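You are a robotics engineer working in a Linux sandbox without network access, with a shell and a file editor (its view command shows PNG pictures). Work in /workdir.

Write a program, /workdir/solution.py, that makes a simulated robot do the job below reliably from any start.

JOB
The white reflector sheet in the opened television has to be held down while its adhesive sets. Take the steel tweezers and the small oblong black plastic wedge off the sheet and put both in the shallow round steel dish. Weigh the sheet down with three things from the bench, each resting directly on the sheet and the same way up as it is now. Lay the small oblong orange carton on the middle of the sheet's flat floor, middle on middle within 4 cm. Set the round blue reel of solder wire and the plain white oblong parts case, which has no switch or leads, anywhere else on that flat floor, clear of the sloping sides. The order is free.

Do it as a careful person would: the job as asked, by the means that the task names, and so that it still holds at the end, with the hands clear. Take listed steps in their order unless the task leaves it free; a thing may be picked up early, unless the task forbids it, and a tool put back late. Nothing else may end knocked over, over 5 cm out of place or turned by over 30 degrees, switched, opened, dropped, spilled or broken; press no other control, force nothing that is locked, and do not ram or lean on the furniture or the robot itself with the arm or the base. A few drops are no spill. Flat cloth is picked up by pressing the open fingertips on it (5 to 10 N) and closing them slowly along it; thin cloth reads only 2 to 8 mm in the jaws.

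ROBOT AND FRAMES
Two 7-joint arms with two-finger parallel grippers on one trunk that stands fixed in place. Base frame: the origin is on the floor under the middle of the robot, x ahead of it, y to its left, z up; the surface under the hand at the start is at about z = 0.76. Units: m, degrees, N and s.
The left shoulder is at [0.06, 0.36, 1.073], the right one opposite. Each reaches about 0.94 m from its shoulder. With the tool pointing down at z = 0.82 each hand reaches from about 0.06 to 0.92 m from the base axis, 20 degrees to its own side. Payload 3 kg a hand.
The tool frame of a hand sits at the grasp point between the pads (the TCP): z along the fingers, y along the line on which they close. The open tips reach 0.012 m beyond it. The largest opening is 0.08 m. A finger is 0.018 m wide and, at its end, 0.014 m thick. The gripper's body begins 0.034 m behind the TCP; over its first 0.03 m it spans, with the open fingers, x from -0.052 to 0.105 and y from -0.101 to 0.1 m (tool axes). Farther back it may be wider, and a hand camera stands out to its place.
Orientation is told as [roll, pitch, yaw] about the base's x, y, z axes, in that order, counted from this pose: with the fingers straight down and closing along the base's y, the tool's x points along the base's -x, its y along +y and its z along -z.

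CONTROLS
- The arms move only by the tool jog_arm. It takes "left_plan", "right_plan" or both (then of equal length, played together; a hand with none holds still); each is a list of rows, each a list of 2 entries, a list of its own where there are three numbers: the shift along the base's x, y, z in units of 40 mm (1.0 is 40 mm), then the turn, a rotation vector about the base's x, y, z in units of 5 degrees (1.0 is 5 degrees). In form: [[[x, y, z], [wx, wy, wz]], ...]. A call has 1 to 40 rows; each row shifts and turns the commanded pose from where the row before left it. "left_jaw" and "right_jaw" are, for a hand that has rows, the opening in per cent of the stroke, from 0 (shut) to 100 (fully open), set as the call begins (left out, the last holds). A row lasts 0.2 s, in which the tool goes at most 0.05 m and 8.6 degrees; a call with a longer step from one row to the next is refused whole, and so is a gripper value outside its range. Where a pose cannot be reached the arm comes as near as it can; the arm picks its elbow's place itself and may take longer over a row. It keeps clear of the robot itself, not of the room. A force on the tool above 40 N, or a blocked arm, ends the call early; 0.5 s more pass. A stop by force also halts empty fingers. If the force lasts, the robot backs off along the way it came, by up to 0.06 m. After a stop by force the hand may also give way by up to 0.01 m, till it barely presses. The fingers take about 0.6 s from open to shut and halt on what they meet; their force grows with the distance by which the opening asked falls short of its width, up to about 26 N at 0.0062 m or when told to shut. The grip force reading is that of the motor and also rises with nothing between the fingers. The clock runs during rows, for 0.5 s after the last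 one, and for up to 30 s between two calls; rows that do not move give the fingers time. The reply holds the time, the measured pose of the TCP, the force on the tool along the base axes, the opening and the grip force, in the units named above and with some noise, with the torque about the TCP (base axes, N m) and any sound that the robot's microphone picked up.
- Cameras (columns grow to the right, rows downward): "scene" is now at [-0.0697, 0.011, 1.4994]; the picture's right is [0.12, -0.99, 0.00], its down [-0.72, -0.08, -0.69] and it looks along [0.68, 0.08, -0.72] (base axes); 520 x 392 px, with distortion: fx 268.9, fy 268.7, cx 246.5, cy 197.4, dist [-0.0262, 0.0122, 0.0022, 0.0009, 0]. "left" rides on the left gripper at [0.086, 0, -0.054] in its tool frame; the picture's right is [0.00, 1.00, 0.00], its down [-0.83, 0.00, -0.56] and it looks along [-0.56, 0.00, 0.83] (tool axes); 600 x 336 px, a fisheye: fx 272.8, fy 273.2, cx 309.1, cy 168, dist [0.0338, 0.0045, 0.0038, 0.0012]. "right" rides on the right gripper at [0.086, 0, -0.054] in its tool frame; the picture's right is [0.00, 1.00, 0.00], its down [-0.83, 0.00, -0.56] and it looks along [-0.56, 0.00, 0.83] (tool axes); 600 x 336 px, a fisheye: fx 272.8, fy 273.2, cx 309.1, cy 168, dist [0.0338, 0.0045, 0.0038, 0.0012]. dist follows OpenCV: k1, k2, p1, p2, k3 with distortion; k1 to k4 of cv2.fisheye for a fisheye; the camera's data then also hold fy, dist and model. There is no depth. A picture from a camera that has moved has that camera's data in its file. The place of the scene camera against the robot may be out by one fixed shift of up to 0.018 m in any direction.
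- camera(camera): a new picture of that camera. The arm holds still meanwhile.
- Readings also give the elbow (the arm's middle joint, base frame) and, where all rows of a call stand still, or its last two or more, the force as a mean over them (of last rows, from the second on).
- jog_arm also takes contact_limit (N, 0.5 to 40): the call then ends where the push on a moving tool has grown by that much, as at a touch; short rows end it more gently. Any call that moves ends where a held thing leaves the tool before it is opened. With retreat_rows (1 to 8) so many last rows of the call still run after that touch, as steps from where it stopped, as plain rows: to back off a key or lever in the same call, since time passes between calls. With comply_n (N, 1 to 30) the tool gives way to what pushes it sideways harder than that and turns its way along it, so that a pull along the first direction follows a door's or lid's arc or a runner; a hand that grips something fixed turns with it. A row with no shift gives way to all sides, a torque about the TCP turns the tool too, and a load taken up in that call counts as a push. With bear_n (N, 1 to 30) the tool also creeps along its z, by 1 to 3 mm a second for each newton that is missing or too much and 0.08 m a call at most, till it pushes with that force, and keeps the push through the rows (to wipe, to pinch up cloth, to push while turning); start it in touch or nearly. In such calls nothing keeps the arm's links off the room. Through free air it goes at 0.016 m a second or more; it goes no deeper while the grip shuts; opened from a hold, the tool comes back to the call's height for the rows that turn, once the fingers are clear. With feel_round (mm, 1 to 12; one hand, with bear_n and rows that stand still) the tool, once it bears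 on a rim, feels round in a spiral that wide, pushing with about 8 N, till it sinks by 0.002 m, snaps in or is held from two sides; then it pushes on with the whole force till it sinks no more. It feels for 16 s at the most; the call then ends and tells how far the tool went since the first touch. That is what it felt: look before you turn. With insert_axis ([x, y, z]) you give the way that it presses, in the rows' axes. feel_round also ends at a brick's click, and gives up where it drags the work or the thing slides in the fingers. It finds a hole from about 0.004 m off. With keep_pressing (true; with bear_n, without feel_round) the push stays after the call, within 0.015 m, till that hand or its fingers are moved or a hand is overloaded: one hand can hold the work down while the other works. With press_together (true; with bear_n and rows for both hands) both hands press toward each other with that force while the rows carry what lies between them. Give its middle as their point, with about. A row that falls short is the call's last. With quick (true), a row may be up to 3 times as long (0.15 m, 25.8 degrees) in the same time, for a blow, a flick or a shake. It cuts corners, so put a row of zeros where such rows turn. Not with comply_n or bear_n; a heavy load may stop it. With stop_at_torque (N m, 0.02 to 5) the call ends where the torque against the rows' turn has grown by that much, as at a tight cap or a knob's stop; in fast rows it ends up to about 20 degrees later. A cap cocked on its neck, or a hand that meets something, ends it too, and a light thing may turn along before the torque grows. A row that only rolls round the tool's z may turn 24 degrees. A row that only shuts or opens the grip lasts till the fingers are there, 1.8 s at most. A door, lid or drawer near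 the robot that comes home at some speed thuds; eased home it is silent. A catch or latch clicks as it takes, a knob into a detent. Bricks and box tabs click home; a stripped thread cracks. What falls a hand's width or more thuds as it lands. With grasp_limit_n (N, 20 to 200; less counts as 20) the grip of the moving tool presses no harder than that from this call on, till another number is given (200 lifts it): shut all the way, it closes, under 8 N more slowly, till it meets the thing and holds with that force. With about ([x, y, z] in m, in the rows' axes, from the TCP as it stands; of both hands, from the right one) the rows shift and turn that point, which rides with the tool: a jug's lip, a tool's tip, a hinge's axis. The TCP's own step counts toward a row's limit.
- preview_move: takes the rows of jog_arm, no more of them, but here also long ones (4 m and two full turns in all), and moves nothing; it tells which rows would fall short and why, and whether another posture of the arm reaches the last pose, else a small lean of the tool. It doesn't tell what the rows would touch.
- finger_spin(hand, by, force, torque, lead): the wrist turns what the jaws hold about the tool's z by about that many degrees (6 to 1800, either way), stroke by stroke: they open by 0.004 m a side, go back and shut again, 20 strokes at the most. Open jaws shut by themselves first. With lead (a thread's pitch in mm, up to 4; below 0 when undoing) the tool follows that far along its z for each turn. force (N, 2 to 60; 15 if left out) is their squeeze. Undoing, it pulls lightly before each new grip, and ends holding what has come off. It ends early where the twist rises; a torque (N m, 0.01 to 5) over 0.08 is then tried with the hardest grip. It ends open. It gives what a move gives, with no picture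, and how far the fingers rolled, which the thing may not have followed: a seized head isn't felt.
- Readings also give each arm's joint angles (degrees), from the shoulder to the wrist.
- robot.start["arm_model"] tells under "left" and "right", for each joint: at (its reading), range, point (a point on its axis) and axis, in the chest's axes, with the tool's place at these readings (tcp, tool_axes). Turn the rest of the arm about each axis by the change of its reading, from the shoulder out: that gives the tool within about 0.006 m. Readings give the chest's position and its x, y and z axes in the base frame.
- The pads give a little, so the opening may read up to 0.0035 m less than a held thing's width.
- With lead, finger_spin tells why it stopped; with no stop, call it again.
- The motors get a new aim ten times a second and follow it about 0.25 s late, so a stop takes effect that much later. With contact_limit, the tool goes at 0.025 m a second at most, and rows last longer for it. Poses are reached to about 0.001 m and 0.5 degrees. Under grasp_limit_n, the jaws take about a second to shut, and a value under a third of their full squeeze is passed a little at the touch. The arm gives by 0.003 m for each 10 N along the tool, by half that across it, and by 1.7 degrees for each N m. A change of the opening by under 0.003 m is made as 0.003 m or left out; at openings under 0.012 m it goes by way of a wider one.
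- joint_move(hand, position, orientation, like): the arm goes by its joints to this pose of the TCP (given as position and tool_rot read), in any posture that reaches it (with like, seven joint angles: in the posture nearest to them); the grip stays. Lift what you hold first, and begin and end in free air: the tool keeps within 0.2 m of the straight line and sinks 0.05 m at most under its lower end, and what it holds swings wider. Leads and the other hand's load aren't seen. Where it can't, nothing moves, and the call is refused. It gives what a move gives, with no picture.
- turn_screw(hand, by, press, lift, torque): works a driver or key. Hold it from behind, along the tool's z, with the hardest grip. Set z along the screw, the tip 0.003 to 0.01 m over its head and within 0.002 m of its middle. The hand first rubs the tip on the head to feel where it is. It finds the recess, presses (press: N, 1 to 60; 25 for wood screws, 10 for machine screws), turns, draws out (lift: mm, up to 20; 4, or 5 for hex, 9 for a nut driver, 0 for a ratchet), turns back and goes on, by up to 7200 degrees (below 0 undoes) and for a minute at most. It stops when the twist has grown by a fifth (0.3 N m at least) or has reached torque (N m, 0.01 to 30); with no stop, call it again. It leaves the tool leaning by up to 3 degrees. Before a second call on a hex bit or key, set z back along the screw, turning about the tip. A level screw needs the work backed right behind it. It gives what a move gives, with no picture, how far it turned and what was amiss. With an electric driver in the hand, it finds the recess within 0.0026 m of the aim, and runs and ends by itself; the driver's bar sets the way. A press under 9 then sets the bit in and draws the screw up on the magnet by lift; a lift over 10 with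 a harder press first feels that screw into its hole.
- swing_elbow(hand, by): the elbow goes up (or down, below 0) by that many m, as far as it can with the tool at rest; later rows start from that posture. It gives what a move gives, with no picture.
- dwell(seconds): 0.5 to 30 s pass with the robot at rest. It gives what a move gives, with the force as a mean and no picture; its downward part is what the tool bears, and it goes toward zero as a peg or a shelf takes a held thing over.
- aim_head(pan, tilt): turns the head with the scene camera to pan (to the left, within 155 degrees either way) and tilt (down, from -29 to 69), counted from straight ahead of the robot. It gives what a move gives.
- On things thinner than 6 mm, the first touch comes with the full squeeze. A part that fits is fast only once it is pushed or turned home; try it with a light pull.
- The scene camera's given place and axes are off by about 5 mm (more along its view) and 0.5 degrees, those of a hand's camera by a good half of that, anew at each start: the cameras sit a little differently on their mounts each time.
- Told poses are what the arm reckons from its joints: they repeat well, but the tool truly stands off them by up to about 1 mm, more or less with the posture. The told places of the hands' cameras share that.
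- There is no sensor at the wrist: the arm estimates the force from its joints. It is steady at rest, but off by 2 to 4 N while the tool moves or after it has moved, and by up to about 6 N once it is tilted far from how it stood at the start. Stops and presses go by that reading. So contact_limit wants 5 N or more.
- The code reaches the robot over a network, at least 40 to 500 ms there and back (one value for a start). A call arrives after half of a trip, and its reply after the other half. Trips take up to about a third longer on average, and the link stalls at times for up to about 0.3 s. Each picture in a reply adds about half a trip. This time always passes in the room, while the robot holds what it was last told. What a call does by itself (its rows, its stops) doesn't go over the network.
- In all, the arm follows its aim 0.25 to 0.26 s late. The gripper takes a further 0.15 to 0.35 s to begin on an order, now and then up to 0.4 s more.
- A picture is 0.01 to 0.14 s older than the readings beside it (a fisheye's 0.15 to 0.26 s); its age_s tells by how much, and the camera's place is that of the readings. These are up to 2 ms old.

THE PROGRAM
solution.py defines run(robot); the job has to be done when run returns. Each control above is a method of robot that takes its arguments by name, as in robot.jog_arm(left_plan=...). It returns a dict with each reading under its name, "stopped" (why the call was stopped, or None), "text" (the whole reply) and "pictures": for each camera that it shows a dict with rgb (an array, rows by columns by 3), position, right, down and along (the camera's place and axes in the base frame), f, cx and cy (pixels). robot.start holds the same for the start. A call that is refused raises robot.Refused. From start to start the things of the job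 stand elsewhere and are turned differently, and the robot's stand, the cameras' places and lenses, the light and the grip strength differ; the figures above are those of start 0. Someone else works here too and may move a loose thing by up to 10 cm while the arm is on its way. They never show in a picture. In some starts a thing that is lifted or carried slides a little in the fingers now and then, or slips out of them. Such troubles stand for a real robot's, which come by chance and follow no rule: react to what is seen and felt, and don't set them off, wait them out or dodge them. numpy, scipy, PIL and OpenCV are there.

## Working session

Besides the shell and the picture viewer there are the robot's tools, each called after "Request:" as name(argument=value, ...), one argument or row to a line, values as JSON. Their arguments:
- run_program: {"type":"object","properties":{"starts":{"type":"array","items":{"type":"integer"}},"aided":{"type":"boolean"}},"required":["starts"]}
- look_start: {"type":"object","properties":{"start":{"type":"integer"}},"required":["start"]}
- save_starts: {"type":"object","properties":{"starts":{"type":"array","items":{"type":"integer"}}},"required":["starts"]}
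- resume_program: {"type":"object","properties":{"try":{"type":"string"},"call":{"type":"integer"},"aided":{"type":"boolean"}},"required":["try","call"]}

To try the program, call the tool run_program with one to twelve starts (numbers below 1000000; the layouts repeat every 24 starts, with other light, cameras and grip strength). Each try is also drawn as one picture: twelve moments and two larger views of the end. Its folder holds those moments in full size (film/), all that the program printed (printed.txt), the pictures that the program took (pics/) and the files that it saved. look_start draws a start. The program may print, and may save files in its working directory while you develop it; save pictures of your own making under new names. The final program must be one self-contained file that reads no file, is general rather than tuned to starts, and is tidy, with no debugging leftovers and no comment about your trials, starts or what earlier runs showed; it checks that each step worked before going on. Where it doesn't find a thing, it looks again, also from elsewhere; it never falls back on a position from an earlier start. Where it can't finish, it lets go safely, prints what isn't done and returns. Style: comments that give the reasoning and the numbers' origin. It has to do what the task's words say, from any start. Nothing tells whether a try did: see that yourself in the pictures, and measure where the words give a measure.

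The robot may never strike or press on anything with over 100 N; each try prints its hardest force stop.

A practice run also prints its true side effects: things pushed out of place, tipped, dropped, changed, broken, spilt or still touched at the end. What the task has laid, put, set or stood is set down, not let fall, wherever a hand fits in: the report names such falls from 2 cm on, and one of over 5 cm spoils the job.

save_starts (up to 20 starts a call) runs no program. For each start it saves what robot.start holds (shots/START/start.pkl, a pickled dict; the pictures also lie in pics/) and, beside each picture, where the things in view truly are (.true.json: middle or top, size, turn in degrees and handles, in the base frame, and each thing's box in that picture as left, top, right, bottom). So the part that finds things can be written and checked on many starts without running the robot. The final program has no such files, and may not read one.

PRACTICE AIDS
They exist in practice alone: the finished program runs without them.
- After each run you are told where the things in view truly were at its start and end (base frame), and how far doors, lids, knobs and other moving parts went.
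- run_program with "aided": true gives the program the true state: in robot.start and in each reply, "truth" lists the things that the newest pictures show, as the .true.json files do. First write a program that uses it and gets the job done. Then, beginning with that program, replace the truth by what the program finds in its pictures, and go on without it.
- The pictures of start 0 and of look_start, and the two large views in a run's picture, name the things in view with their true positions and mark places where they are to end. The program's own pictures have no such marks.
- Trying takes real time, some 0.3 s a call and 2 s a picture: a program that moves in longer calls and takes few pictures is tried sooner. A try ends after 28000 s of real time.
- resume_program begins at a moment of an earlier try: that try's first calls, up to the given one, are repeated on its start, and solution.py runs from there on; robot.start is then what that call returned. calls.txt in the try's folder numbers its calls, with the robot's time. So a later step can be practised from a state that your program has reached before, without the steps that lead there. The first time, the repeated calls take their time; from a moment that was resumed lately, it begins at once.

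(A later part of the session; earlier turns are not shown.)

View /tmp/m.png

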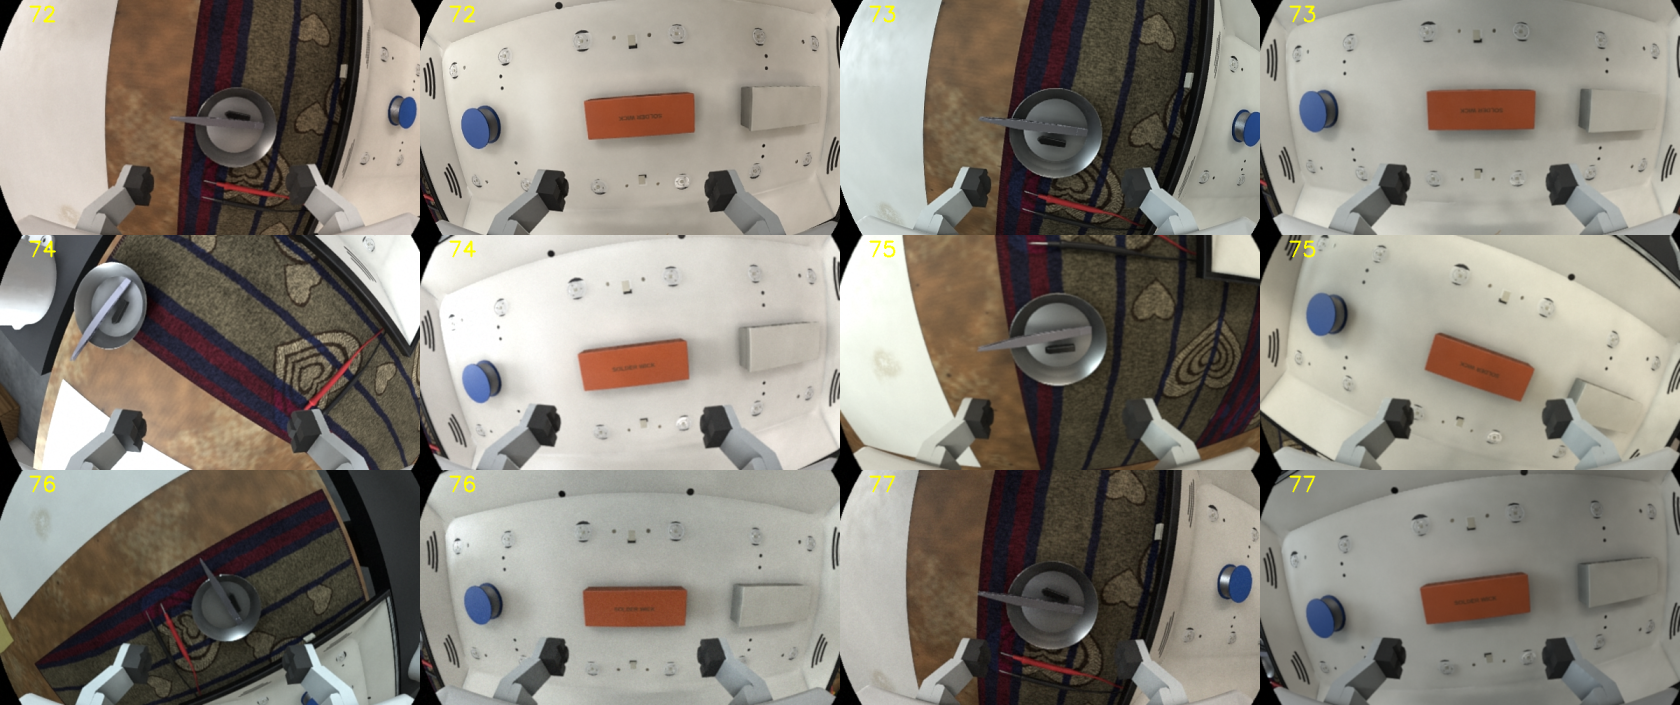

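```bash
cd /workdir && md5sum solution.py && wc -l solution.py && ls runs | tail -10
```

```text
b6308ef37b934de705e613db8eec273b  solution.py
1623 solution.py
021_start54
021_start62
021_start63
022_start54
023_start72
023_start73
023_start74
023_start75
023_start76
023_start77
```

Request:
run_program(
  starts=[78,79,80,81,82,83,84,85,86,87,88,89],
)

```text
start 78: the program ran to its end; ended at 273 s after 162 calls; force stops 0; side effects: none; picture: runs/024_start78/film.png
truly, at the start (base frame, m): steel tweezers middle [0.389, 0.192, 0.773], turned -4.0 degrees; steel screw dish middle [0.448, -0.177, 0.774], turned 38.0 degrees; black plastic wedge middle [0.398, 0.08, 0.777], turned -90.0 degrees; orange carton middle [0.74, -0.01, 0.775], turned 131.0 degrees; backlight pan of the television top [0.395, 0.3, 0.773], turned -90.0 degrees; white parts case middle [0.273, -0.252, 0.777], turned 160.0 degrees; reel of solder wire middle [0.412, -0.301, 0.773], turned -83.0 degrees; red probe of the LED tester middle [0.55, -0.173, 0.766], turned -98.0 degrees; black probe of the LED tester middle [0.58, -0.173, 0.766], turned -98.0 degrees; sprung leg of the steel tweezers middle [0.388, 0.192, 0.776], turned to 3.4 degrees (shut 0.0, open 4.0); heart pattern blanket middle [0.585, 0.193, 0.761], its own corners [[0.21, 0.683, 0.761], [0.21, -0.265, 0.761], [0.96, -0.265, 0.761], [0.96, 0.532, 0.761]], 100% lying open; white reflector sheet middle [0.401, 0.299, 0.782], its own corners [[0.201, 0.648, 0.809], [0.201, -0.048, 0.809], [0.602, -0.048, 0.808], [0.602, 0.648, 0.808]], 100% lying open; opened television middle [0.4, 0.298, 0.788], turned -90.0 degrees; black lead of the LED tester middle [0.591, 0.279, 0.764]; red lead of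 the LED tester middle [0.581, 0.294, 0.764]; white diffuser plate middle [0.585, -0.595, 0.761], turned 0.0 degrees
truly, at the end (base frame, m): steel tweezers middle [0.44, -0.201, 0.781], turned -91.0 degrees; steel screw dish middle [0.448, -0.178, 0.774], turned 38.0 degrees; black plastic wedge middle [0.459, -0.179, 0.77], turned -91.0 degrees; orange carton middle [0.394, 0.297, 0.785], turned 90.0 degrees; backlight pan of the television top [0.395, 0.3, 0.773], turned -90.0 degrees; white parts case middle [0.393, 0.481, 0.786], turned 90.0 degrees; reel of solder wire middle [0.393, 0.092, 0.785], turned -113.0 degrees; red lead of the multimeter middle [0.389, 0.689, 0.758]; black lead of the multimeter middle [0.349, 0.688, 0.746]; white diffuser plate middle [0.585, -0.595, 0.761], turned 0.0 degrees; LED strip tester middle [0.682, 0.633, 0.78], turned -92.0 degrees; range dial of the multimeter middle [0.691, 0.83, 0.809], turned to -0.0 degrees (shut -180.0, open 180.0); black stand foot of the television middle [0.664, 0.429, 0.768], turned -164.0 degrees; white reflector sheet middle [0.401, 0.298, 0.782], its own corners [[0.201, 0.647, 0.809], [0.201, -0.049, 0.808], [0.602, -0.049, 0.808], [0.602, 0.647, 0.809]], 100% lying open; opened television middle [0.4, 0.298, 0.788], turned -90.0 degrees
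truly, parts that move: sprung leg of the steel tweezers turns from 0 (shut) to 4 (open) degrees: 3.4 at the start, 3.4 to 3.4 on the way, 3.4 at the end; red rocker switch of the LED tester turns from -12 (shut) to 12 (open) degrees: -12 at the start, -12 to -12 on the way, -12 at the end; range dial of the multimeter turns from -180 (shut) to 180 (open) degrees: -0 at the start, -0 to -0 on the way, -0 at the end; top drawer of the chest slides from 0 (shut) to 380 (open) mm: 0 at the start, 0 to 0 on the way, 0 at the end; second drawer of the chest slides from 0 (shut) to 380 (open) mm: 0 at the start, 0 to 0 on the way, 0 at the end
Done: tweezers and wedge are in the dish; carton, reel and case rest on the sheet.

start 79: the program ran to its end; ended at 294 s after 178 calls; force stops 0; side effects: none; picture: runs/024_start79/film.png
truly, at the start (base frame, m): steel tweezers middle [0.489, 0.192, 0.773], turned -4.0 degrees; steel screw dish middle [0.536, -0.184, 0.774], turned 38.0 degrees; black plastic wedge middle [0.498, 0.08, 0.777], turned -91.0 degrees; orange carton middle [0.827, 0.013, 0.775], turned -154.0 degrees; backlight pan of the television top [0.495, 0.3, 0.773], turned -90.0 degrees; white parts case middle [0.4, -0.226, 0.777], turned -82.0 degrees; reel of solder wire middle [0.428, -0.354, 0.773], turned 109.0 degrees; sprung leg of the steel tweezers middle [0.488, 0.192, 0.776], turned to 3.4 degrees (shut 0.0, open 4.0); white reflector sheet middle [0.501, 0.299, 0.782], its own corners [[0.301, 0.648, 0.809], [0.301, -0.048, 0.809], [0.702, -0.048, 0.808], [0.702, 0.648, 0.808]], 100% lying open; red probe of the LED tester middle [0.65, -0.173, 0.766], turned -98.0 degrees; opened television middle [0.5, 0.298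, 0.788], turned -90.0 degrees; black probe of the LED tester middle [0.68, -0.173, 0.766], turned -98.0 degrees; heart pattern blanket middle [0.685, 0.193, 0.761], its own corners [[0.31, 0.683, 0.761], [0.31, -0.265, 0.761], [1.06, -0.265, 0.761], [1.06, 0.532, 0.761]], 100% lying open; red lead of the LED tester middle [0.681, 0.294, 0.764]; black lead of the LED tester middle [0.691, 0.279, 0.764]
truly, at the end (base frame, m): steel tweezers middle [0.533, -0.208, 0.781], turned -90.0 degrees; steel screw dish middle [0.536, -0.185, 0.774], turned 37.0 degrees; black plastic wedge middle [0.549, -0.184, 0.77], turned -91.0 degrees; orange carton middle [0.493, 0.299, 0.785], turned -90.0 degrees; backlight pan of the television top [0.495, 0.3, 0.773], turned -90.0 degrees; white parts case middle [0.493, 0.478, 0.786], turned -90.0 degrees; reel of solder wire middle [0.491, 0.088, 0.785], turned 154.0 degrees; red lead of the multimeter middle [0.489, 0.689, 0.758]; black lead of the multimeter middle [0.449, 0.688, 0.746]; white diffuser plate middle [0.685, -0.595, 0.761], turned 0.0 degrees; white reflector sheet middle [0.501, 0.299, 0.782], its own corners [[0.301, 0.648, 0.809], [0.301, -0.048, 0.809], [0.702, -0.048, 0.808], [0.702, 0.648, 0.808]], 100% lying open; opened television middle [0.5, 0.298, 0.788], turned -90.0 degrees
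truly, parts that move: sprung leg of the steel tweezers turns from 0 (shut) to 4 (open) degrees: 3.4 at the start, 2.6 to 3.6 on the way, 3.4 at the end; top drawer of the chest slides from 0 (shut) to 380 (open) mm: 0 at the start, 0 to 0 on the way, 0 at the end; second drawer of the chest slides from 0 (shut) to 380 (open) mm: 0 at the start, 0 to 0 on the way, 0 at the end
Done: tweezers and wedge are in the dish; carton, reel and case rest on the sheet.

start 80: the program ran to its end; ended at 321 s after 197 calls; force stops 0; side effects: none; picture: runs/024_start80/film.png
truly, at the start (base frame, m): steel tweezers middle [0.389, 0.242, 0.773], turned -4.0 degrees; steel screw dish middle [0.45, -0.1, 0.774], turned -90.0 degrees; black plastic wedge middle [0.398, 0.13, 0.777], turned -90.0 degrees; orange carton middle [0.772, 0.296, 0.775], turned 162.0 degrees; backlight pan of the television top [0.395, 0.35, 0.773], turned -90.0 degrees; white parts case middle [0.338, -0.092, 0.777], turned 101.0 degrees; reel of solder wire middle [0.399, -0.283, 0.773], turned 135.0 degrees; white reflector sheet middle [0.401, 0.349, 0.782], its own corners [[0.201, 0.698, 0.809], [0.201, 0.002, 0.809], [0.602, 0.002, 0.808], [0.602, 0.698, 0.808]], 100% lying open; opened television middle [0.4, 0.348, 0.788], turned -90.0 degrees; red lead of the LED tester middle [0.581, 0.344, 0.764]; sprung leg of the steel tweezers middle [0.388, 0.242, 0.776], turned to 3.4 degrees (shut 0.0, open 4.0); black lead of the LED tester middle [0.591, 0.329, 0.764]; heart pattern blanket middle [0.585, 0.243, 0.761], its own corners [[0.21, 0.733, 0.761], [0.21, -0.215, 0.761], [0.96, -0.215, 0.761], [0.96, 0.582, 0.761]], 100% lying open; black stand foot of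 the television middle [0.664, 0.479, 0.768], turned -164.0 degrees; red probe of the LED tester middle [0.55, -0.122, 0.766], turned -98.0 degrees; black probe of the LED tester middle [0.58, -0.122, 0.766], turned -98.0 degrees
truly, at the end (base frame, m): steel tweezers middle [0.452, -0.123, 0.781], turned -100.0 degrees; steel screw dish middle [0.45, -0.1, 0.774], turned -89.0 degrees; black plastic wedge middle [0.438, -0.101, 0.77], turned -97.0 degrees; orange carton middle [0.394, 0.353, 0.785], turned 90.0 degrees; backlight pan of the television top [0.395, 0.35, 0.773], turned -90.0 degrees; white parts case middle [0.394, 0.532, 0.786], turned 90.0 degrees; reel of solder wire middle [0.394, 0.138, 0.785], turned -173.0 degrees; red lead of the multimeter middle [0.389, 0.739, 0.758]; white diffuser plate middle [0.585, -0.545, 0.761], turned 0.0 degrees; black lead of the multimeter middle [0.349, 0.738, 0.746]; white reflector sheet middle [0.401, 0.35, 0.782], its own corners [[0.201, 0.699, 0.808], [0.2, 0.003, 0.809], [0.601, 0.003, 0.808], [0.602, 0.698, 0.809]], 100% lying open; LED strip tester middle [0.682, 0.683, 0.78], turned -92.0 degrees; opened television middle [0.4, 0.349, 0.788], turned -90.0 degrees; black stand foot of the television middle [0.664, 0.479, 0.768], turned -164.0 degrees; red lead of the LED tester middle [0.581, 0.344, 0.764]
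truly, parts that move: sprung leg of the steel tweezers turns from 0 (shut) to 4 (open) degrees: 3.4 at the start, 3.4 to 3.6 on the way, 3.4 at the end; red rocker switch of the LED tester turns from -12 (shut) to 12 (open) degrees: -12 at the start, -12 to -12 on the way, -12 at the end; top drawer of the chest slides from 0 (shut) to 380 (open) mm: 0 at the start, 0 to 0 on the way, 0 at the end
Note: the reel of solder wire slipped out of the fingers.
Note: the reel of solder wire slipped out of the fingers.
Done: tweezers and wedge are in the dish; carton, reel and case rest on the sheet.

start 81: the program ran to its end; ended at 296 s after 178 calls; force stops 0; side effects: none; picture: runs/024_start81/film.png
truly, at the start (base frame, m): steel tweezers middle [0.439, 0.242, 0.773], turned -4.0 degrees; steel screw dish middle [0.452, -0.17, 0.774], turned -129.0 degrees; black plastic wedge middle [0.447, 0.131, 0.777], turned -88.0 degrees; orange carton middle [0.909, 0.194, 0.775], turned -76.0 degrees; backlight pan of the television top [0.445, 0.35, 0.773], turned -90.0 degrees; white parts case middle [0.283, -0.163, 0.777], turned 64.0 degrees; reel of solder wire middle [0.37, -0.298, 0.773], turned -94.0 degrees; black probe of the LED tester middle [0.63, -0.122, 0.766], turned -98.0 degrees; red probe of the LED tester middle [0.6, -0.122, 0.766], turned -98.0 degrees; sprung leg of the steel tweezers middle [0.438, 0.242, 0.776], turned to 3.4 degrees (shut 0.0, open 4.0); white reflector sheet middle [0.451, 0.349, 0.782], its own corners [[0.251, 0.698, 0.809], [0.251, 0.002, 0.809], [0.652, 0.002, 0.808], [0.652, 0.698, 0.808]], 100% lying open; opened television middle [0.45, 0.348, 0.788], turned -90.0 degrees; heart pattern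 blanket middle [0.635, 0.243, 0.761], its own corners [[0.26, 0.733, 0.761], [0.26, -0.215, 0.761], [1.01, -0.215, 0.761], [1.01, 0.582, 0.761]], 100% lying open; black lead of the LED tester middle [0.641, 0.329, 0.764]; red lead of the LED tester middle [0.631, 0.344, 0.764]; black stand foot of the television middle [0.714, 0.479, 0.768], turned -164.0 degrees
truly, at the end (base frame, m): steel tweezers middle [0.444, -0.192, 0.781], turned -90.0 degrees; steel screw dish middle [0.451, -0.169, 0.774], turned -129.0 degrees; black plastic wedge middle [0.462, -0.17, 0.771], turned -90.0 degrees; orange carton middle [0.441, 0.351, 0.785], turned -90.0 degrees; backlight pan of the television top [0.445, 0.35, 0.773], turned -90.0 degrees; white parts case middle [0.442, 0.533, 0.786], turned 90.0 degrees; reel of solder wire middle [0.443, 0.14, 0.785], turned -64.0 degrees; red lead of the multimeter middle [0.439, 0.739, 0.758]; black lead of the multimeter middle [0.399, 0.738, 0.746]; white diffuser plate middle [0.635, -0.545, 0.761], turned 0.0 degrees; white reflector sheet middle [0.451, 0.35, 0.782], its own corners [[0.251, 0.699, 0.808], [0.251, 0.003, 0.809], [0.651, 0.003, 0.808], [0.652, 0.699, 0.809]], 100% lying open; opened television middle [0.45, 0.349, 0.788], turned -90.0 degrees; LED strip tester middle [0.732, 0.683, 0.78], turned -92.0 degrees; black stand foot of the television middle [0.714, 0.479, 0.768], turned -164.0 degrees
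truly, parts that move: sprung leg of the steel tweezers turns from 0 (shut) to 4 (open) degrees: 3.4 at the start, 3.3 to 3.4 on the way, 3.4 at the end; red rocker switch of the LED tester turns from -12 (shut) to 12 (open) degrees: -12 at the start, -12 to -12 on the way, -12 at the end; top drawer of the chest slides from 0 (shut) to 380 (open) mm: 0 at the start, 0 to 0 on the way, 0 at the end; second drawer of the chest slides from 0 (shut) to 380 (open) mm: 0 at the start, 0 to 0 on the way, 0 at the end
Done: tweezers and wedge are in the dish; carton, reel and case rest on the sheet.

start 82: the program ran to its end; ended at 259 s after 162 calls; force stops 0; side effects: none; picture: runs/024_start82/film.png
truly, at the start (base frame, m): steel tweezers middle [0.389, 0.242, 0.773], turned -4.0 degrees; steel screw dish middle [0.452, -0.173, 0.774], turned -97.0 degrees; black plastic wedge middle [0.398, 0.13, 0.777], turned -81.0 degrees; orange carton middle [0.764, 0.333, 0.775], turned -9.0 degrees; backlight pan of the television top [0.395, 0.35, 0.773], turned -90.0 degrees; white parts case middle [0.251, -0.154, 0.777], turned 142.0 degrees; reel of solder wire middle [0.312, -0.255, 0.773], turned 85.0 degrees; red lead of the LED tester middle [0.581, 0.344, 0.764]; black lead of the LED tester middle [0.591, 0.329, 0.764]; white reflector sheet middle [0.401, 0.349, 0.782], its own corners [[0.201, 0.698, 0.809], [0.201, 0.002, 0.809], [0.602, 0.002, 0.808], [0.602, 0.698, 0.808]], 100% lying open; opened television middle [0.4, 0.348, 0.788], turned -90.0 degrees; heart pattern blanket middle [0.585, 0.243, 0.761], its own corners [[0.21, 0.733, 0.761], [0.21, -0.215, 0.761], [0.96, -0.215, 0.761], [0.96, 0.582, 0.761]], 100%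 lying open; sprung leg of the steel tweezers middle [0.388, 0.242, 0.776], turned to 3.4 degrees (shut 0.0, open 4.0); black stand foot of the television middle [0.664, 0.479, 0.768], turned -164.0 degrees; black probe of the LED tester middle [0.58, -0.123, 0.766], turned -98.0 degrees; red probe of the LED tester middle [0.55, -0.123, 0.766], turned -98.0 degrees
truly, at the end (base frame, m): steel tweezers middle [0.445, -0.197, 0.781], turned -90.0 degrees; steel screw dish middle [0.452, -0.174, 0.774], turned -97.0 degrees; black plastic wedge middle [0.464, -0.175, 0.77], turned -90.0 degrees; orange carton middle [0.393, 0.351, 0.785], turned -90.0 degrees; backlight pan of the television top [0.395, 0.35, 0.773], turned -90.0 degrees; white parts case middle [0.395, 0.531, 0.786], turned 90.0 degrees; reel of solder wire middle [0.392, 0.141, 0.785], turned 114.0 degrees; red lead of the multimeter middle [0.389, 0.739, 0.758]; white diffuser plate middle [0.585, -0.545, 0.761], turned 0.0 degrees; black lead of the multimeter middle [0.349, 0.738, 0.746]; white reflector sheet middle [0.401, 0.348, 0.782], its own corners [[0.201, 0.697, 0.809], [0.201, 0.001, 0.808], [0.602, 0.001, 0.809], [0.602, 0.697, 0.808]], 100% lying open; LED strip tester middle [0.682, 0.683, 0.78], turned -92.0 degrees; opened television middle [0.4, 0.348, 0.788], turned -90.0 degrees; black stand foot of the television middle [0.664, 0.479, 0.768], turned -164.0 degrees; red lead of the LED tester middle [0.581, 0.344, 0.764]
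truly, parts that move: sprung leg of the steel tweezers turns from 0 (shut) to 4 (open) degrees: 3.4 at the start, 3.4 to 3.6 on the way, 3.4 at the end; red rocker switch of the LED tester turns from -12 (shut) to 12 (open) degrees: -12 at the start, -12 to -12 on the way, -12 at the end; top drawer of the chest slides from 0 (shut) to 380 (open) mm: 0 at the start, 0 to 0 on the way, 0 at the end
Done: tweezers and wedge are in the dish; carton, reel and case rest on the sheet.

start 83: the program ran to its end; ended at 285 s after 178 calls; force stops 0; side effects: none; picture: runs/024_start83/film.png
truly, at the start (base frame, m): steel tweezers middle [0.439, 0.242, 0.773], turned -4.0 degrees; steel screw dish middle [0.471, -0.104, 0.774], turned -71.0 degrees; black plastic wedge middle [0.448, 0.13, 0.777], turned -90.0 degrees; orange carton middle [0.918, 0.084, 0.775], turned -105.0 degrees; backlight pan of the television top [0.445, 0.35, 0.773], turned -90.0 degrees; white parts case middle [0.297, -0.106, 0.777], turned -37.0 degrees; reel of solder wire middle [0.479, -0.278, 0.773], turned -160.0 degrees; heart pattern blanket middle [0.635, 0.243, 0.761], its own corners [[0.26, 0.733, 0.761], [0.26, -0.215, 0.761], [1.01, -0.215, 0.761], [1.01, 0.582, 0.761]], 100% lying open; sprung leg of the steel tweezers middle [0.438, 0.242, 0.776], turned to 3.4 degrees (shut 0.0, open 4.0); black lead of the LED tester middle [0.641, 0.329, 0.764]; white reflector sheet middle [0.451, 0.349, 0.782], its own corners [[0.251, 0.698, 0.809], [0.251, 0.002, 0.809], [0.652, 0.002, 0.808], [0.652, 0.698, 0.808]], 100% lying open; red lead of the LED tester middle [0.631, 0.344, 0.764]; opened television middle [0.45, 0.348, 0.788], turned -90.0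 degrees; black probe of the LED tester middle [0.63, -0.123, 0.766], turned -98.0 degrees; red probe of the LED tester middle [0.6, -0.123, 0.766], turned -98.0 degrees; black stand foot of the television middle [0.714, 0.479, 0.768], turned -164.0 degrees
truly, at the end (base frame, m): steel tweezers middle [0.47, -0.125, 0.781], turned -83.0 degrees; steel screw dish middle [0.472, -0.103, 0.774], turned -70.0 degrees; black plastic wedge middle [0.458, -0.104, 0.77], turned -86.0 degrees; orange carton middle [0.444, 0.354, 0.785], turned -90.0 degrees; backlight pan of the television top [0.445, 0.35, 0.773], turned -90.0 degrees; white parts case middle [0.444, 0.532, 0.786], turned -90.0 degrees; reel of solder wire middle [0.445, 0.14, 0.785], turned -130.0 degrees; red lead of the multimeter middle [0.439, 0.739, 0.758]; black lead of the multimeter middle [0.399, 0.738, 0.746]; white diffuser plate middle [0.635, -0.545, 0.761], turned 0.0 degrees; white reflector sheet middle [0.451, 0.349, 0.782], its own corners [[0.251, 0.698, 0.809], [0.251, 0.002, 0.808], [0.652, 0.002, 0.808], [0.652, 0.698, 0.808]], 100% lying open; opened television middle [0.45, 0.348, 0.788], turned -90.0 degrees; LED strip tester middle [0.732, 0.683, 0.78], turned -92.0 degrees; black stand foot of the television middle [0.714, 0.479, 0.768], turned -164.0 degrees
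truly, parts that move: sprung leg of the steel tweezers turns from 0 (shut) to 4 (open) degrees: 3.4 at the start, 3.4 to 3.4 on the way, 3.4 at the end; red rocker switch of the LED tester turns from -12 (shut) to 12 (open) degrees: -12 at the start, -12 to -12 on the way, -12 at the end; top drawer of the chest slides from 0 (shut) to 380 (open) mm: 0 at the start, 0 to 0 on the way, 0 at the end; second drawer of the chest slides from 0 (shut) to 380 (open) mm: 0 at the start, 0 to 0 on the way, 0 at the end
Done: tweezers and wedge are in the dish; carton, reel and case rest on the sheet.

start 84: the program ran to its end; ended at 286 s after 173 calls; force stops 0; side effects: none; picture: runs/024_start84/film.png
truly, at the start (base frame, m): steel tweezers middle [0.389, 0.192, 0.773], turned -4.0 degrees; steel screw dish middle [0.429, -0.219, 0.774], turned -44.0 degrees; black plastic wedge middle [0.398, 0.08, 0.777], turned -91.0 degrees; orange carton middle [0.665, -0.025, 0.775], turned -108.0 degrees; backlight pan of the television top [0.395, 0.3, 0.773], turned -90.0 degrees; white parts case middle [0.27, -0.22, 0.777], turned -124.0 degrees; reel of solder wire middle [0.329, -0.337, 0.773], turned -93.0 degrees; black probe of the LED tester middle [0.58, -0.173, 0.766], turned -98.0 degrees; red probe of the LED tester middle [0.55, -0.173, 0.766], turned -98.0 degrees; heart pattern blanket middle [0.585, 0.193, 0.761], its own corners [[0.21, 0.683, 0.761], [0.21, -0.265, 0.761], [0.96, -0.265, 0.761], [0.96, 0.532, 0.761]], 100% lying open; black lead of the LED tester middle [0.591, 0.279, 0.764]; sprung leg of the steel tweezers middle [0.388, 0.192, 0.776], turned to 3.4 degrees (shut 0.0, open 4.0); red lead of the LED tester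 middle [0.581, 0.294, 0.764]; white reflector sheet middle [0.401, 0.299, 0.782], its own corners [[0.201, 0.648, 0.809], [0.201, -0.048, 0.809], [0.602, -0.048, 0.808], [0.602, 0.648, 0.808]], 100% lying open; opened television middle [0.4, 0.298, 0.788], turned -90.0 degrees; black stand foot of the television middle [0.664, 0.429, 0.768], turned -164.0 degrees
truly, at the end (base frame, m): steel tweezers middle [0.422, -0.243, 0.781], turned -90.0 degrees; steel screw dish middle [0.429, -0.22, 0.774], turned -44.0 degrees; black plastic wedge middle [0.441, -0.221, 0.77], turned -90.0 degrees; orange carton middle [0.393, 0.298, 0.785], turned -89.0 degrees; backlight pan of the television top [0.395, 0.3, 0.773], turned -90.0 degrees; white parts case middle [0.394, 0.483, 0.786], turned -90.0 degrees; reel of solder wire middle [0.394, 0.091, 0.785], turned -83.0 degrees; red lead of the multimeter middle [0.389, 0.689, 0.758]; black lead of the multimeter middle [0.349, 0.688, 0.746]; white diffuser plate middle [0.585, -0.595, 0.761], turned 0.0 degrees; LED strip tester middle [0.682, 0.633, 0.78], turned -92.0 degrees; range dial of the multimeter middle [0.691, 0.83, 0.809], turned to -0.0 degrees (shut -180.0, open 180.0); black stand foot of the television middle [0.664, 0.429, 0.768], turned -164.0 degrees; white reflector sheet middle [0.401, 0.299, 0.782], its own corners [[0.201, 0.648, 0.809], [0.201, -0.048, 0.809], [0.601, -0.048, 0.808], [0.602, 0.647, 0.808]], 100% lying open; opened television middle [0.4, 0.298, 0.788], turned -90.0 degrees
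truly, parts that move: sprung leg of the steel tweezers turns from 0 (shut) to 4 (open) degrees: 3.4 at the start, 3.3 to 3.6 on the way, 3.4 at the end; red rocker switch of the LED tester turns from -12 (shut) to 12 (open) degrees: -12 at the start, -12 to -12 on the way, -12 at the end; range dial of the multimeter turns from -180 (shut) to 180 (open) degrees: -0 at the start, -0 to -0 on the way, -0 at the end; top drawer of the chest slides from 0 (shut) to 380 (open) mm: 0 at the start, 0 to 0 on the way, 0 at the end
Done: tweezers and wedge are in the dish; carton, reel and case rest on the sheet.

start 85: the program ran to its end; ended at 407 s after 240 calls; force stops 0; side effects: none; picture: runs/024_start85/film.png
truly, at the start (base frame, m): steel tweezers middle [0.439, 0.142, 0.773], turned -4.0 degrees; steel screw dish middle [0.506, -0.239, 0.774], turned -21.0 degrees; black plastic wedge middle [0.448, 0.03, 0.777], turned -90.0 degrees; orange carton middle [0.831, -0.071, 0.775], turned -12.0 degrees; backlight pan of the television top [0.445, 0.25, 0.773], turned -90.0 degrees; white parts case middle [0.357, -0.264, 0.777], turned -156.0 degrees; reel of solder wire middle [0.449, -0.38, 0.773], turned 24.0 degrees; red probe of the LED tester middle [0.6, -0.223, 0.766], turned -98.0 degrees; black probe of the LED tester middle [0.63, -0.223, 0.766], turned -98.0 degrees; black lead of the LED tester middle [0.641, 0.229, 0.764]; red lead of the LED tester middle [0.631, 0.244, 0.764]; heart pattern blanket middle [0.635, 0.143, 0.761], its own corners [[0.26, 0.633, 0.761], [0.26, -0.315, 0.761], [1.01, -0.315, 0.761], [1.01, 0.482, 0.761]], 100% lying open; white reflector sheet middle [0.451, 0.249, 0.782], its own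 corners [[0.251, 0.598, 0.809], [0.251, -0.098, 0.809], [0.652, -0.098, 0.808], [0.652, 0.598, 0.808]], 100% lying open; opened television middle [0.45, 0.248, 0.788], turned -90.0 degrees; sprung leg of the steel tweezers middle [0.438, 0.142, 0.776], turned to 3.4 degrees (shut 0.0, open 4.0); black stand foot of the television middle [0.714, 0.379, 0.768], turned -164.0 degrees
truly, at the end (base frame, m): steel tweezers middle [0.508, -0.262, 0.781], turned -86.0 degrees; steel screw dish middle [0.505, -0.241, 0.774], turned -22.0 degrees; black plastic wedge middle [0.495, -0.242, 0.77], turned -91.0 degrees; orange carton middle [0.439, 0.248, 0.785], turned -90.0 degrees; backlight pan of the television top [0.445, 0.25, 0.773], turned -90.0 degrees; white parts case middle [0.442, 0.436, 0.786], turned -90.0 degrees; reel of solder wire middle [0.441, 0.043, 0.785], turned 64.0 degrees; red lead of the multimeter middle [0.439, 0.639, 0.758]; black lead of the multimeter middle [0.399, 0.638, 0.746]; white diffuser plate middle [0.635, -0.645, 0.761], turned 0.0 degrees; LED strip tester middle [0.732, 0.583, 0.78], turned -92.0 degrees; range dial of the multimeter middle [0.741, 0.78, 0.809], turned to -0.0 degrees (shut -180.0, open 180.0)
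truly, parts that move: sprung leg of the steel tweezers turns from 0 (shut) to 4 (open) degrees: 3.4 at the start, 3.1 to 3.6 on the way, 3.4 at the end; range dial of the multimeter turns from -180 (shut) to 180 (open) degrees: -0 at the start, -0 to -0 on the way, -0 at the end; red rocker switch of the LED tester turns from -12 (shut) to 12 (open) degrees: -12 at the start, -12 to -12 on the way, -12 at the end; top drawer of the chest slides from 0 (shut) to 380 (open) mm: 0 at the start, 0 to 0 on the way, 0 at the end; second drawer of the chest slides from 0 (shut) to 380 (open) mm: 0 at the start, 0 to 0 on the way, 0 at the end
Note: the white parts case slipped out of the fingers.
Note: the reel of solder wire slipped out of the fingers.
Done: tweezers and wedge are in the dish; carton, reel and case rest on the sheet.

start 86: the program ran to its end; ended at 298 s after 162 calls; force stops 0; side effects: none; picture: runs/024_start86/film.png
truly, at the start (base frame, m): steel tweezers middle [0.389, 0.192, 0.773], turned -4.0 degrees; steel screw dish middle [0.419, -0.147, 0.774], turned 114.0 degrees; black plastic wedge middle [0.398, 0.08, 0.777], turned -91.0 degrees; orange carton middle [0.724, 0.169, 0.775], turned -35.0 degrees; backlight pan of the television top [0.395, 0.3, 0.773], turned -90.0 degrees; white parts case middle [0.243, -0.23, 0.777], turned 107.0 degrees; reel of solder wire middle [0.439, -0.33, 0.773], turned -71.0 degrees; red probe of the LED tester middle [0.55, -0.172, 0.766], turned -98.0 degrees; black probe of the LED tester middle [0.58, -0.172, 0.766], turned -98.0 degrees; black lead of the LED tester middle [0.591, 0.279, 0.764]; red lead of the LED tester middle [0.581, 0.294, 0.764]; heart pattern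 blanket middle [0.585, 0.193, 0.761], its own corners [[0.21, 0.683, 0.761], [0.21, -0.265, 0.761], [0.96, -0.265, 0.761], [0.96, 0.532, 0.761]], 100% lying open; black stand foot of the television middle [0.664, 0.429, 0.768], turned -164.0 degrees; white reflector sheet middle [0.401, 0.299, 0.782], its own corners [[0.201, 0.648, 0.809], [0.201, -0.048, 0.809], [0.602, -0.048, 0.808], [0.602, 0.648, 0.808]], 100% lying open; opened television middle [0.4, 0.298, 0.788], turned -90.0 degrees; sprung leg of the steel tweezers middle [0.388, 0.192, 0.776], turned to 3.4 degrees (shut 0.0, open 4.0)
truly, at the end (base frame, m): steel tweezers middle [0.411, -0.168, 0.781], turned -105.0 degrees; steel screw dish middle [0.419, -0.147, 0.774], turned 114.0 degrees; black plastic wedge middle [0.405, -0.145, 0.77], turned -100.0 degrees; orange carton middle [0.394, 0.302, 0.785], turned -90.0 degrees; backlight pan of the television top [0.395, 0.3, 0.773], turned -90.0 degrees; white parts case middle [0.394, 0.482, 0.786], turned 90.0 degrees; reel of solder wire middle [0.391, 0.093, 0.785], turned -56.0 degrees; red lead of the multimeter middle [0.389, 0.689, 0.758]; black lead of the multimeter middle [0.349, 0.688, 0.746]; white diffuser plate middle [0.585, -0.595, 0.761], turned 0.0 degrees; LED strip tester middle [0.682, 0.633, 0.78], turned -92.0 degrees; black stand foot of the television middle [0.664, 0.429, 0.768], turned -164.0 degrees; range dial of the multimeter middle [0.691, 0.83, 0.809], turned to -0.0 degrees (shut -180.0, open 180.0); white reflector sheet middle [0.402, 0.299, 0.782], its own corners [[0.2, 0.647, 0.809], [0.202, -0.049, 0.808], [0.603, -0.048, 0.81], [0.601, 0.648, 0.808]], 100% lying open; opened television middle [0.4, 0.298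, 0.788], turned -90.0 degrees
truly, parts that move: sprung leg of the steel tweezers turns from 0 (shut) to 4 (open) degrees: 3.4 at the start, 3.3 to 3.4 on the way, 3.4 at the end; red rocker switch of the LED tester turns from -12 (shut) to 12 (open) degrees: -12 at the start, -12 to -12 on the way, -12 at the end; range dial of the multimeter turns from -180 (shut) to 180 (open) degrees: -0 at the start, -0 to -0 on the way, -0 at the end; top drawer of the chest slides from 0 (shut) to 380 (open) mm: 0 at the start, 0 to 0 on the way, 0 at the end
Done: tweezers and wedge are in the dish; carton, reel and case rest on the sheet.

start 87: the program ran to its end; ended at 323 s after 185 calls; force stops 0; side effects: none; picture: runs/024_start87/film.png
truly, at the start (base frame, m): steel tweezers middle [0.439, 0.242, 0.773], turned -4.0 degrees; steel screw dish middle [0.496, -0.192, 0.774], turned -169.0 degrees; black plastic wedge middle [0.448, 0.13, 0.777], turned -91.0 degrees; orange carton middle [0.848, 0.071, 0.775], turned -31.0 degrees; backlight pan of the television top [0.445, 0.35, 0.773], turned -90.0 degrees; white parts case middle [0.279, -0.159, 0.777], turned 79.0 degrees; reel of solder wire middle [0.447, -0.304, 0.773], turned -23.0 degrees; red lead of the LED tester middle [0.631, 0.344, 0.764]; black lead of the LED tester middle [0.641, 0.329, 0.764]; white reflector sheet middle [0.451, 0.349, 0.782], its own corners [[0.251, 0.698, 0.809], [0.251, 0.002, 0.809], [0.652, 0.002, 0.808], [0.652, 0.698, 0.808]], 100% lying open; heart pattern blanket middle [0.635, 0.243, 0.761], its own corners [[0.26, 0.733, 0.761], [0.26, -0.215, 0.761], [1.01, -0.215, 0.761], [1.01, 0.582, 0.761]], 100% lying open; opened television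 middle [0.45, 0.348, 0.788], turned -90.0 degrees; sprung leg of the steel tweezers middle [0.438, 0.242, 0.776], turned to 3.4 degrees (shut 0.0, open 4.0); black stand foot of the television middle [0.714, 0.479, 0.768], turned -164.0 degrees; red probe of the LED tester middle [0.6, -0.123, 0.766], turned -98.0 degrees; black probe of the LED tester middle [0.63, -0.123, 0.766], turned -98.0 degrees
truly, at the end (base frame, m): steel tweezers middle [0.49, -0.216, 0.781], turned -90.0 degrees; steel screw dish middle [0.497, -0.193, 0.774], turned -169.0 degrees; black plastic wedge middle [0.508, -0.193, 0.77], turned -89.0 degrees; orange carton middle [0.442, 0.348, 0.785], turned -90.0 degrees; backlight pan of the television top [0.445, 0.35, 0.773], turned -90.0 degrees; white parts case middle [0.444, 0.53, 0.786], turned 90.0 degrees; reel of solder wire middle [0.443, 0.136, 0.785], turned -26.0 degrees; red lead of the multimeter middle [0.439, 0.739, 0.758]; black lead of the multimeter middle [0.399, 0.738, 0.746]; white diffuser plate middle [0.635, -0.545, 0.761], turned 0.0 degrees; white reflector sheet middle [0.451, 0.349, 0.782], its own corners [[0.251, 0.699, 0.808], [0.25, 0.003, 0.81], [0.65, 0.002, 0.808], [0.652, 0.698, 0.809]], 100% lying open; opened television middle [0.45, 0.349, 0.788], turned -90.0 degrees; LED strip tester middle [0.732, 0.683, 0.78], turned -92.0 degrees; black stand foot of the television middle [0.714, 0.479, 0.768], turned -164.0 degrees
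truly, parts that move: sprung leg of the steel tweezers turns from 0 (shut) to 4 (open) degrees: 3.4 at the start, 3.4 to 3.6 on the way, 3.4 at the end; red rocker switch of the LED tester turns from -12 (shut) to 12 (open) degrees: -12 at the start, -12 to -12 on the way, -12 at the end; top drawer of the chest slides from 0 (shut) to 380 (open) mm: 0 at the start, 0 to 0 on the way, 0 at the end; second drawer of the chest slides from 0 (shut) to 380 (open) mm: 0 at the start, 0 to 0 on the way, 0 at the end
Done: tweezers and wedge are in the dish; carton, reel and case rest on the sheet.

start 88: the program ran to its end; ended at 286 s after 173 calls; force stops 0; side effects: none; picture: runs/024_start88/film.png
truly, at the start (base frame, m): steel tweezers middle [0.39, 0.142, 0.773], turned -4.0 degrees; steel screw dish middle [0.672, -0.244, 0.774], turned -88.0 degrees; black plastic wedge middle [0.398, 0.03, 0.777], turned -87.0 degrees; orange carton middle [0.823, 0.184, 0.775], turned -135.0 degrees; backlight pan of the television top [0.395, 0.25, 0.773], turned -90.0 degrees; white parts case middle [0.448, -0.271, 0.777], turned -145.0 degrees; reel of solder wire middle [0.326, -0.381, 0.773], turned 83.0 degrees; black probe of the LED tester middle [0.58, -0.223, 0.766], turned -98.0 degrees; red probe of the LED tester middle [0.55, -0.223, 0.766], turned -98.0 degrees; black lead of the LED tester middle [0.591, 0.229, 0.764]; red lead of the LED tester middle [0.581, 0.244, 0.764]; heart pattern blanket middle [0.585, 0.143, 0.761], its own corners [[0.21, 0.633, 0.761], [0.21, -0.315, 0.761], [0.96, -0.315, 0.761], [0.96, 0.482, 0.761]], 100% lying open; black stand foot of the television middle [0.664, 0.379, 0.768], turned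 -164.0 degrees; white reflector sheet middle [0.402, 0.249, 0.782], its own corners [[0.202, 0.598, 0.808], [0.202, -0.098, 0.808], [0.603, -0.098, 0.809], [0.603, 0.598, 0.809]], 100% lying open; opened television middle [0.4, 0.248, 0.788], turned -90.0 degrees; sprung leg of the steel tweezers middle [0.389, 0.142, 0.776], turned to 3.4 degrees (shut 0.0, open 4.0)
truly, at the end (base frame, m): steel tweezers middle [0.68, -0.268, 0.781], turned -90.0 degrees; steel screw dish middle [0.672, -0.244, 0.774], turned -89.0 degrees; black plastic wedge middle [0.662, -0.244, 0.771], turned -90.0 degrees; orange carton middle [0.394, 0.251, 0.785], turned -90.0 degrees; backlight pan of the television top [0.395, 0.25, 0.773], turned -90.0 degrees; white parts case middle [0.396, 0.431, 0.786], turned -90.0 degrees; reel of solder wire middle [0.394, 0.038, 0.785], turned 130.0 degrees; red probe of the multimeter middle [0.373, 0.654, 0.764], turned 0.0 degrees; red lead of the multimeter middle [0.389, 0.639, 0.758]; black lead of the multimeter middle [0.349, 0.638, 0.746]; white diffuser plate middle [0.585, -0.645, 0.761], turned 0.0 degrees; LED strip tester middle [0.682, 0.583, 0.78], turned -92.0 degrees; range dial of the multimeter middle [0.691, 0.78, 0.809], turned to -0.0 degrees (shut -180.0, open 180.0)
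truly, parts that move: sprung leg of the steel tweezers turns from 0 (shut) to 4 (open) degrees: 3.4 at the start, 3.4 to 3.4 on the way, 3.4 at the end; range dial of the multimeter turns from -180 (shut) to 180 (open) degrees: -0 at the start, -0 to -0 on the way, -0 at the end; red rocker switch of the LED tester turns from -12 (shut) to 12 (open) degrees: -12 at the start, -12 to -12 on the way, -12 at the end; top drawer of the chest slides from 0 (shut) to 380 (open) mm: 0 at the start, 0 to 0 on the way, 0 at the end
Done: tweezers and wedge are in the dish; carton, reel and case rest on the sheet.

start 89: the program ran to its end; ended at 251 s after 162 calls; force stops 0; side effects: none; picture: runs/024_start89/film.png
truly, at the start (base frame, m): steel tweezers middle [0.439, 0.142, 0.773], turned -4.0 degrees; steel screw dish middle [0.471, -0.23, 0.774], turned -153.0 degrees; black plastic wedge middle [0.448, 0.03, 0.777], turned -91.0 degrees; orange carton middle [0.782, 0.052, 0.775], turned -18.0 degrees; backlight pan of the television top [0.445, 0.25, 0.773], turned -90.0 degrees; white parts case middle [0.321, -0.184, 0.777], turned -27.0 degrees; reel of solder wire middle [0.52, -0.388, 0.773], turned 82.0 degrees; sprung leg of the steel tweezers middle [0.438, 0.142, 0.776], turned to 3.4 degrees (shut 0.0, open 4.0); white reflector sheet middle [0.451, 0.249, 0.782], its own corners [[0.251, 0.598, 0.809], [0.251, -0.098, 0.809], [0.652, -0.098, 0.808], [0.652, 0.598, 0.808]], 100% lying open; opened television middle [0.45, 0.248, 0.788], turned -90.0 degrees; heart pattern blanket middle [0.635, 0.143, 0.761], its own corners [[0.26, 0.633, 0.761], [0.26, -0.315, 0.761], [1.01, -0.315, 0.761], [1.01, 0.482, 0.761]],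 100% lying open; black lead of the LED tester middle [0.641, 0.229, 0.764]; red lead of the LED tester middle [0.631, 0.244, 0.764]; red probe of the LED tester middle [0.6, -0.223, 0.766], turned -98.0 degrees; black probe of the LED tester middle [0.63, -0.223, 0.766], turned -98.0 degrees; black stand foot of the television middle [0.714, 0.379, 0.768], turned -164.0 degrees
truly, at the end (base frame, m): steel tweezers middle [0.468, -0.252, 0.781], turned -89.0 degrees; steel screw dish middle [0.472, -0.23, 0.774], turned -154.0 degrees; black plastic wedge middle [0.485, -0.232, 0.77], turned -90.0 degrees; orange carton middle [0.443, 0.248, 0.785], turned -90.0 degrees; backlight pan of the television top [0.445, 0.25, 0.773], turned -90.0 degrees; white parts case middle [0.442, 0.431, 0.786], turned -90.0 degrees; reel of solder wire middle [0.441, 0.039, 0.785], turned 127.0 degrees; red lead of the multimeter middle [0.439, 0.639, 0.758]; black lead of the multimeter middle [0.399, 0.638, 0.746]; white diffuser plate middle [0.635, -0.645, 0.761], turned 0.0 degrees; LED strip tester middle [0.732, 0.583, 0.78], turned -92.0 degrees; range dial of the multimeter middle [0.741, 0.78, 0.809], turned to -0.0 degrees (shut -180.0, open 180.0)
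truly, parts that move: sprung leg of the steel tweezers turns from 0 (shut) to 4 (open) degrees: 3.4 at the start, 3.4 to 3.6 on the way, 3.4 at the end; range dial of the multimeter turns from -180 (shut) to 180 (open) degrees: -0 at the start, -0 to -0 on the way, -0 at the end; red rocker switch of the LED tester turns from -12 (shut) to 12 (open) degrees: -12 at the start, -12 to -12 on the way, -12 at the end; top drawer of the chest slides from 0 (shut) to 380 (open) mm: 0 at the start, 0 to 0 on the way, 0 at the end; second drawer of the chest slides from 0 (shut) to 380 (open) mm: 0 at the start, 0 to 0 on the way, 0 at the end
Done: tweezers and wedge are in the dish; carton, reel and case rest on the sheet.
```

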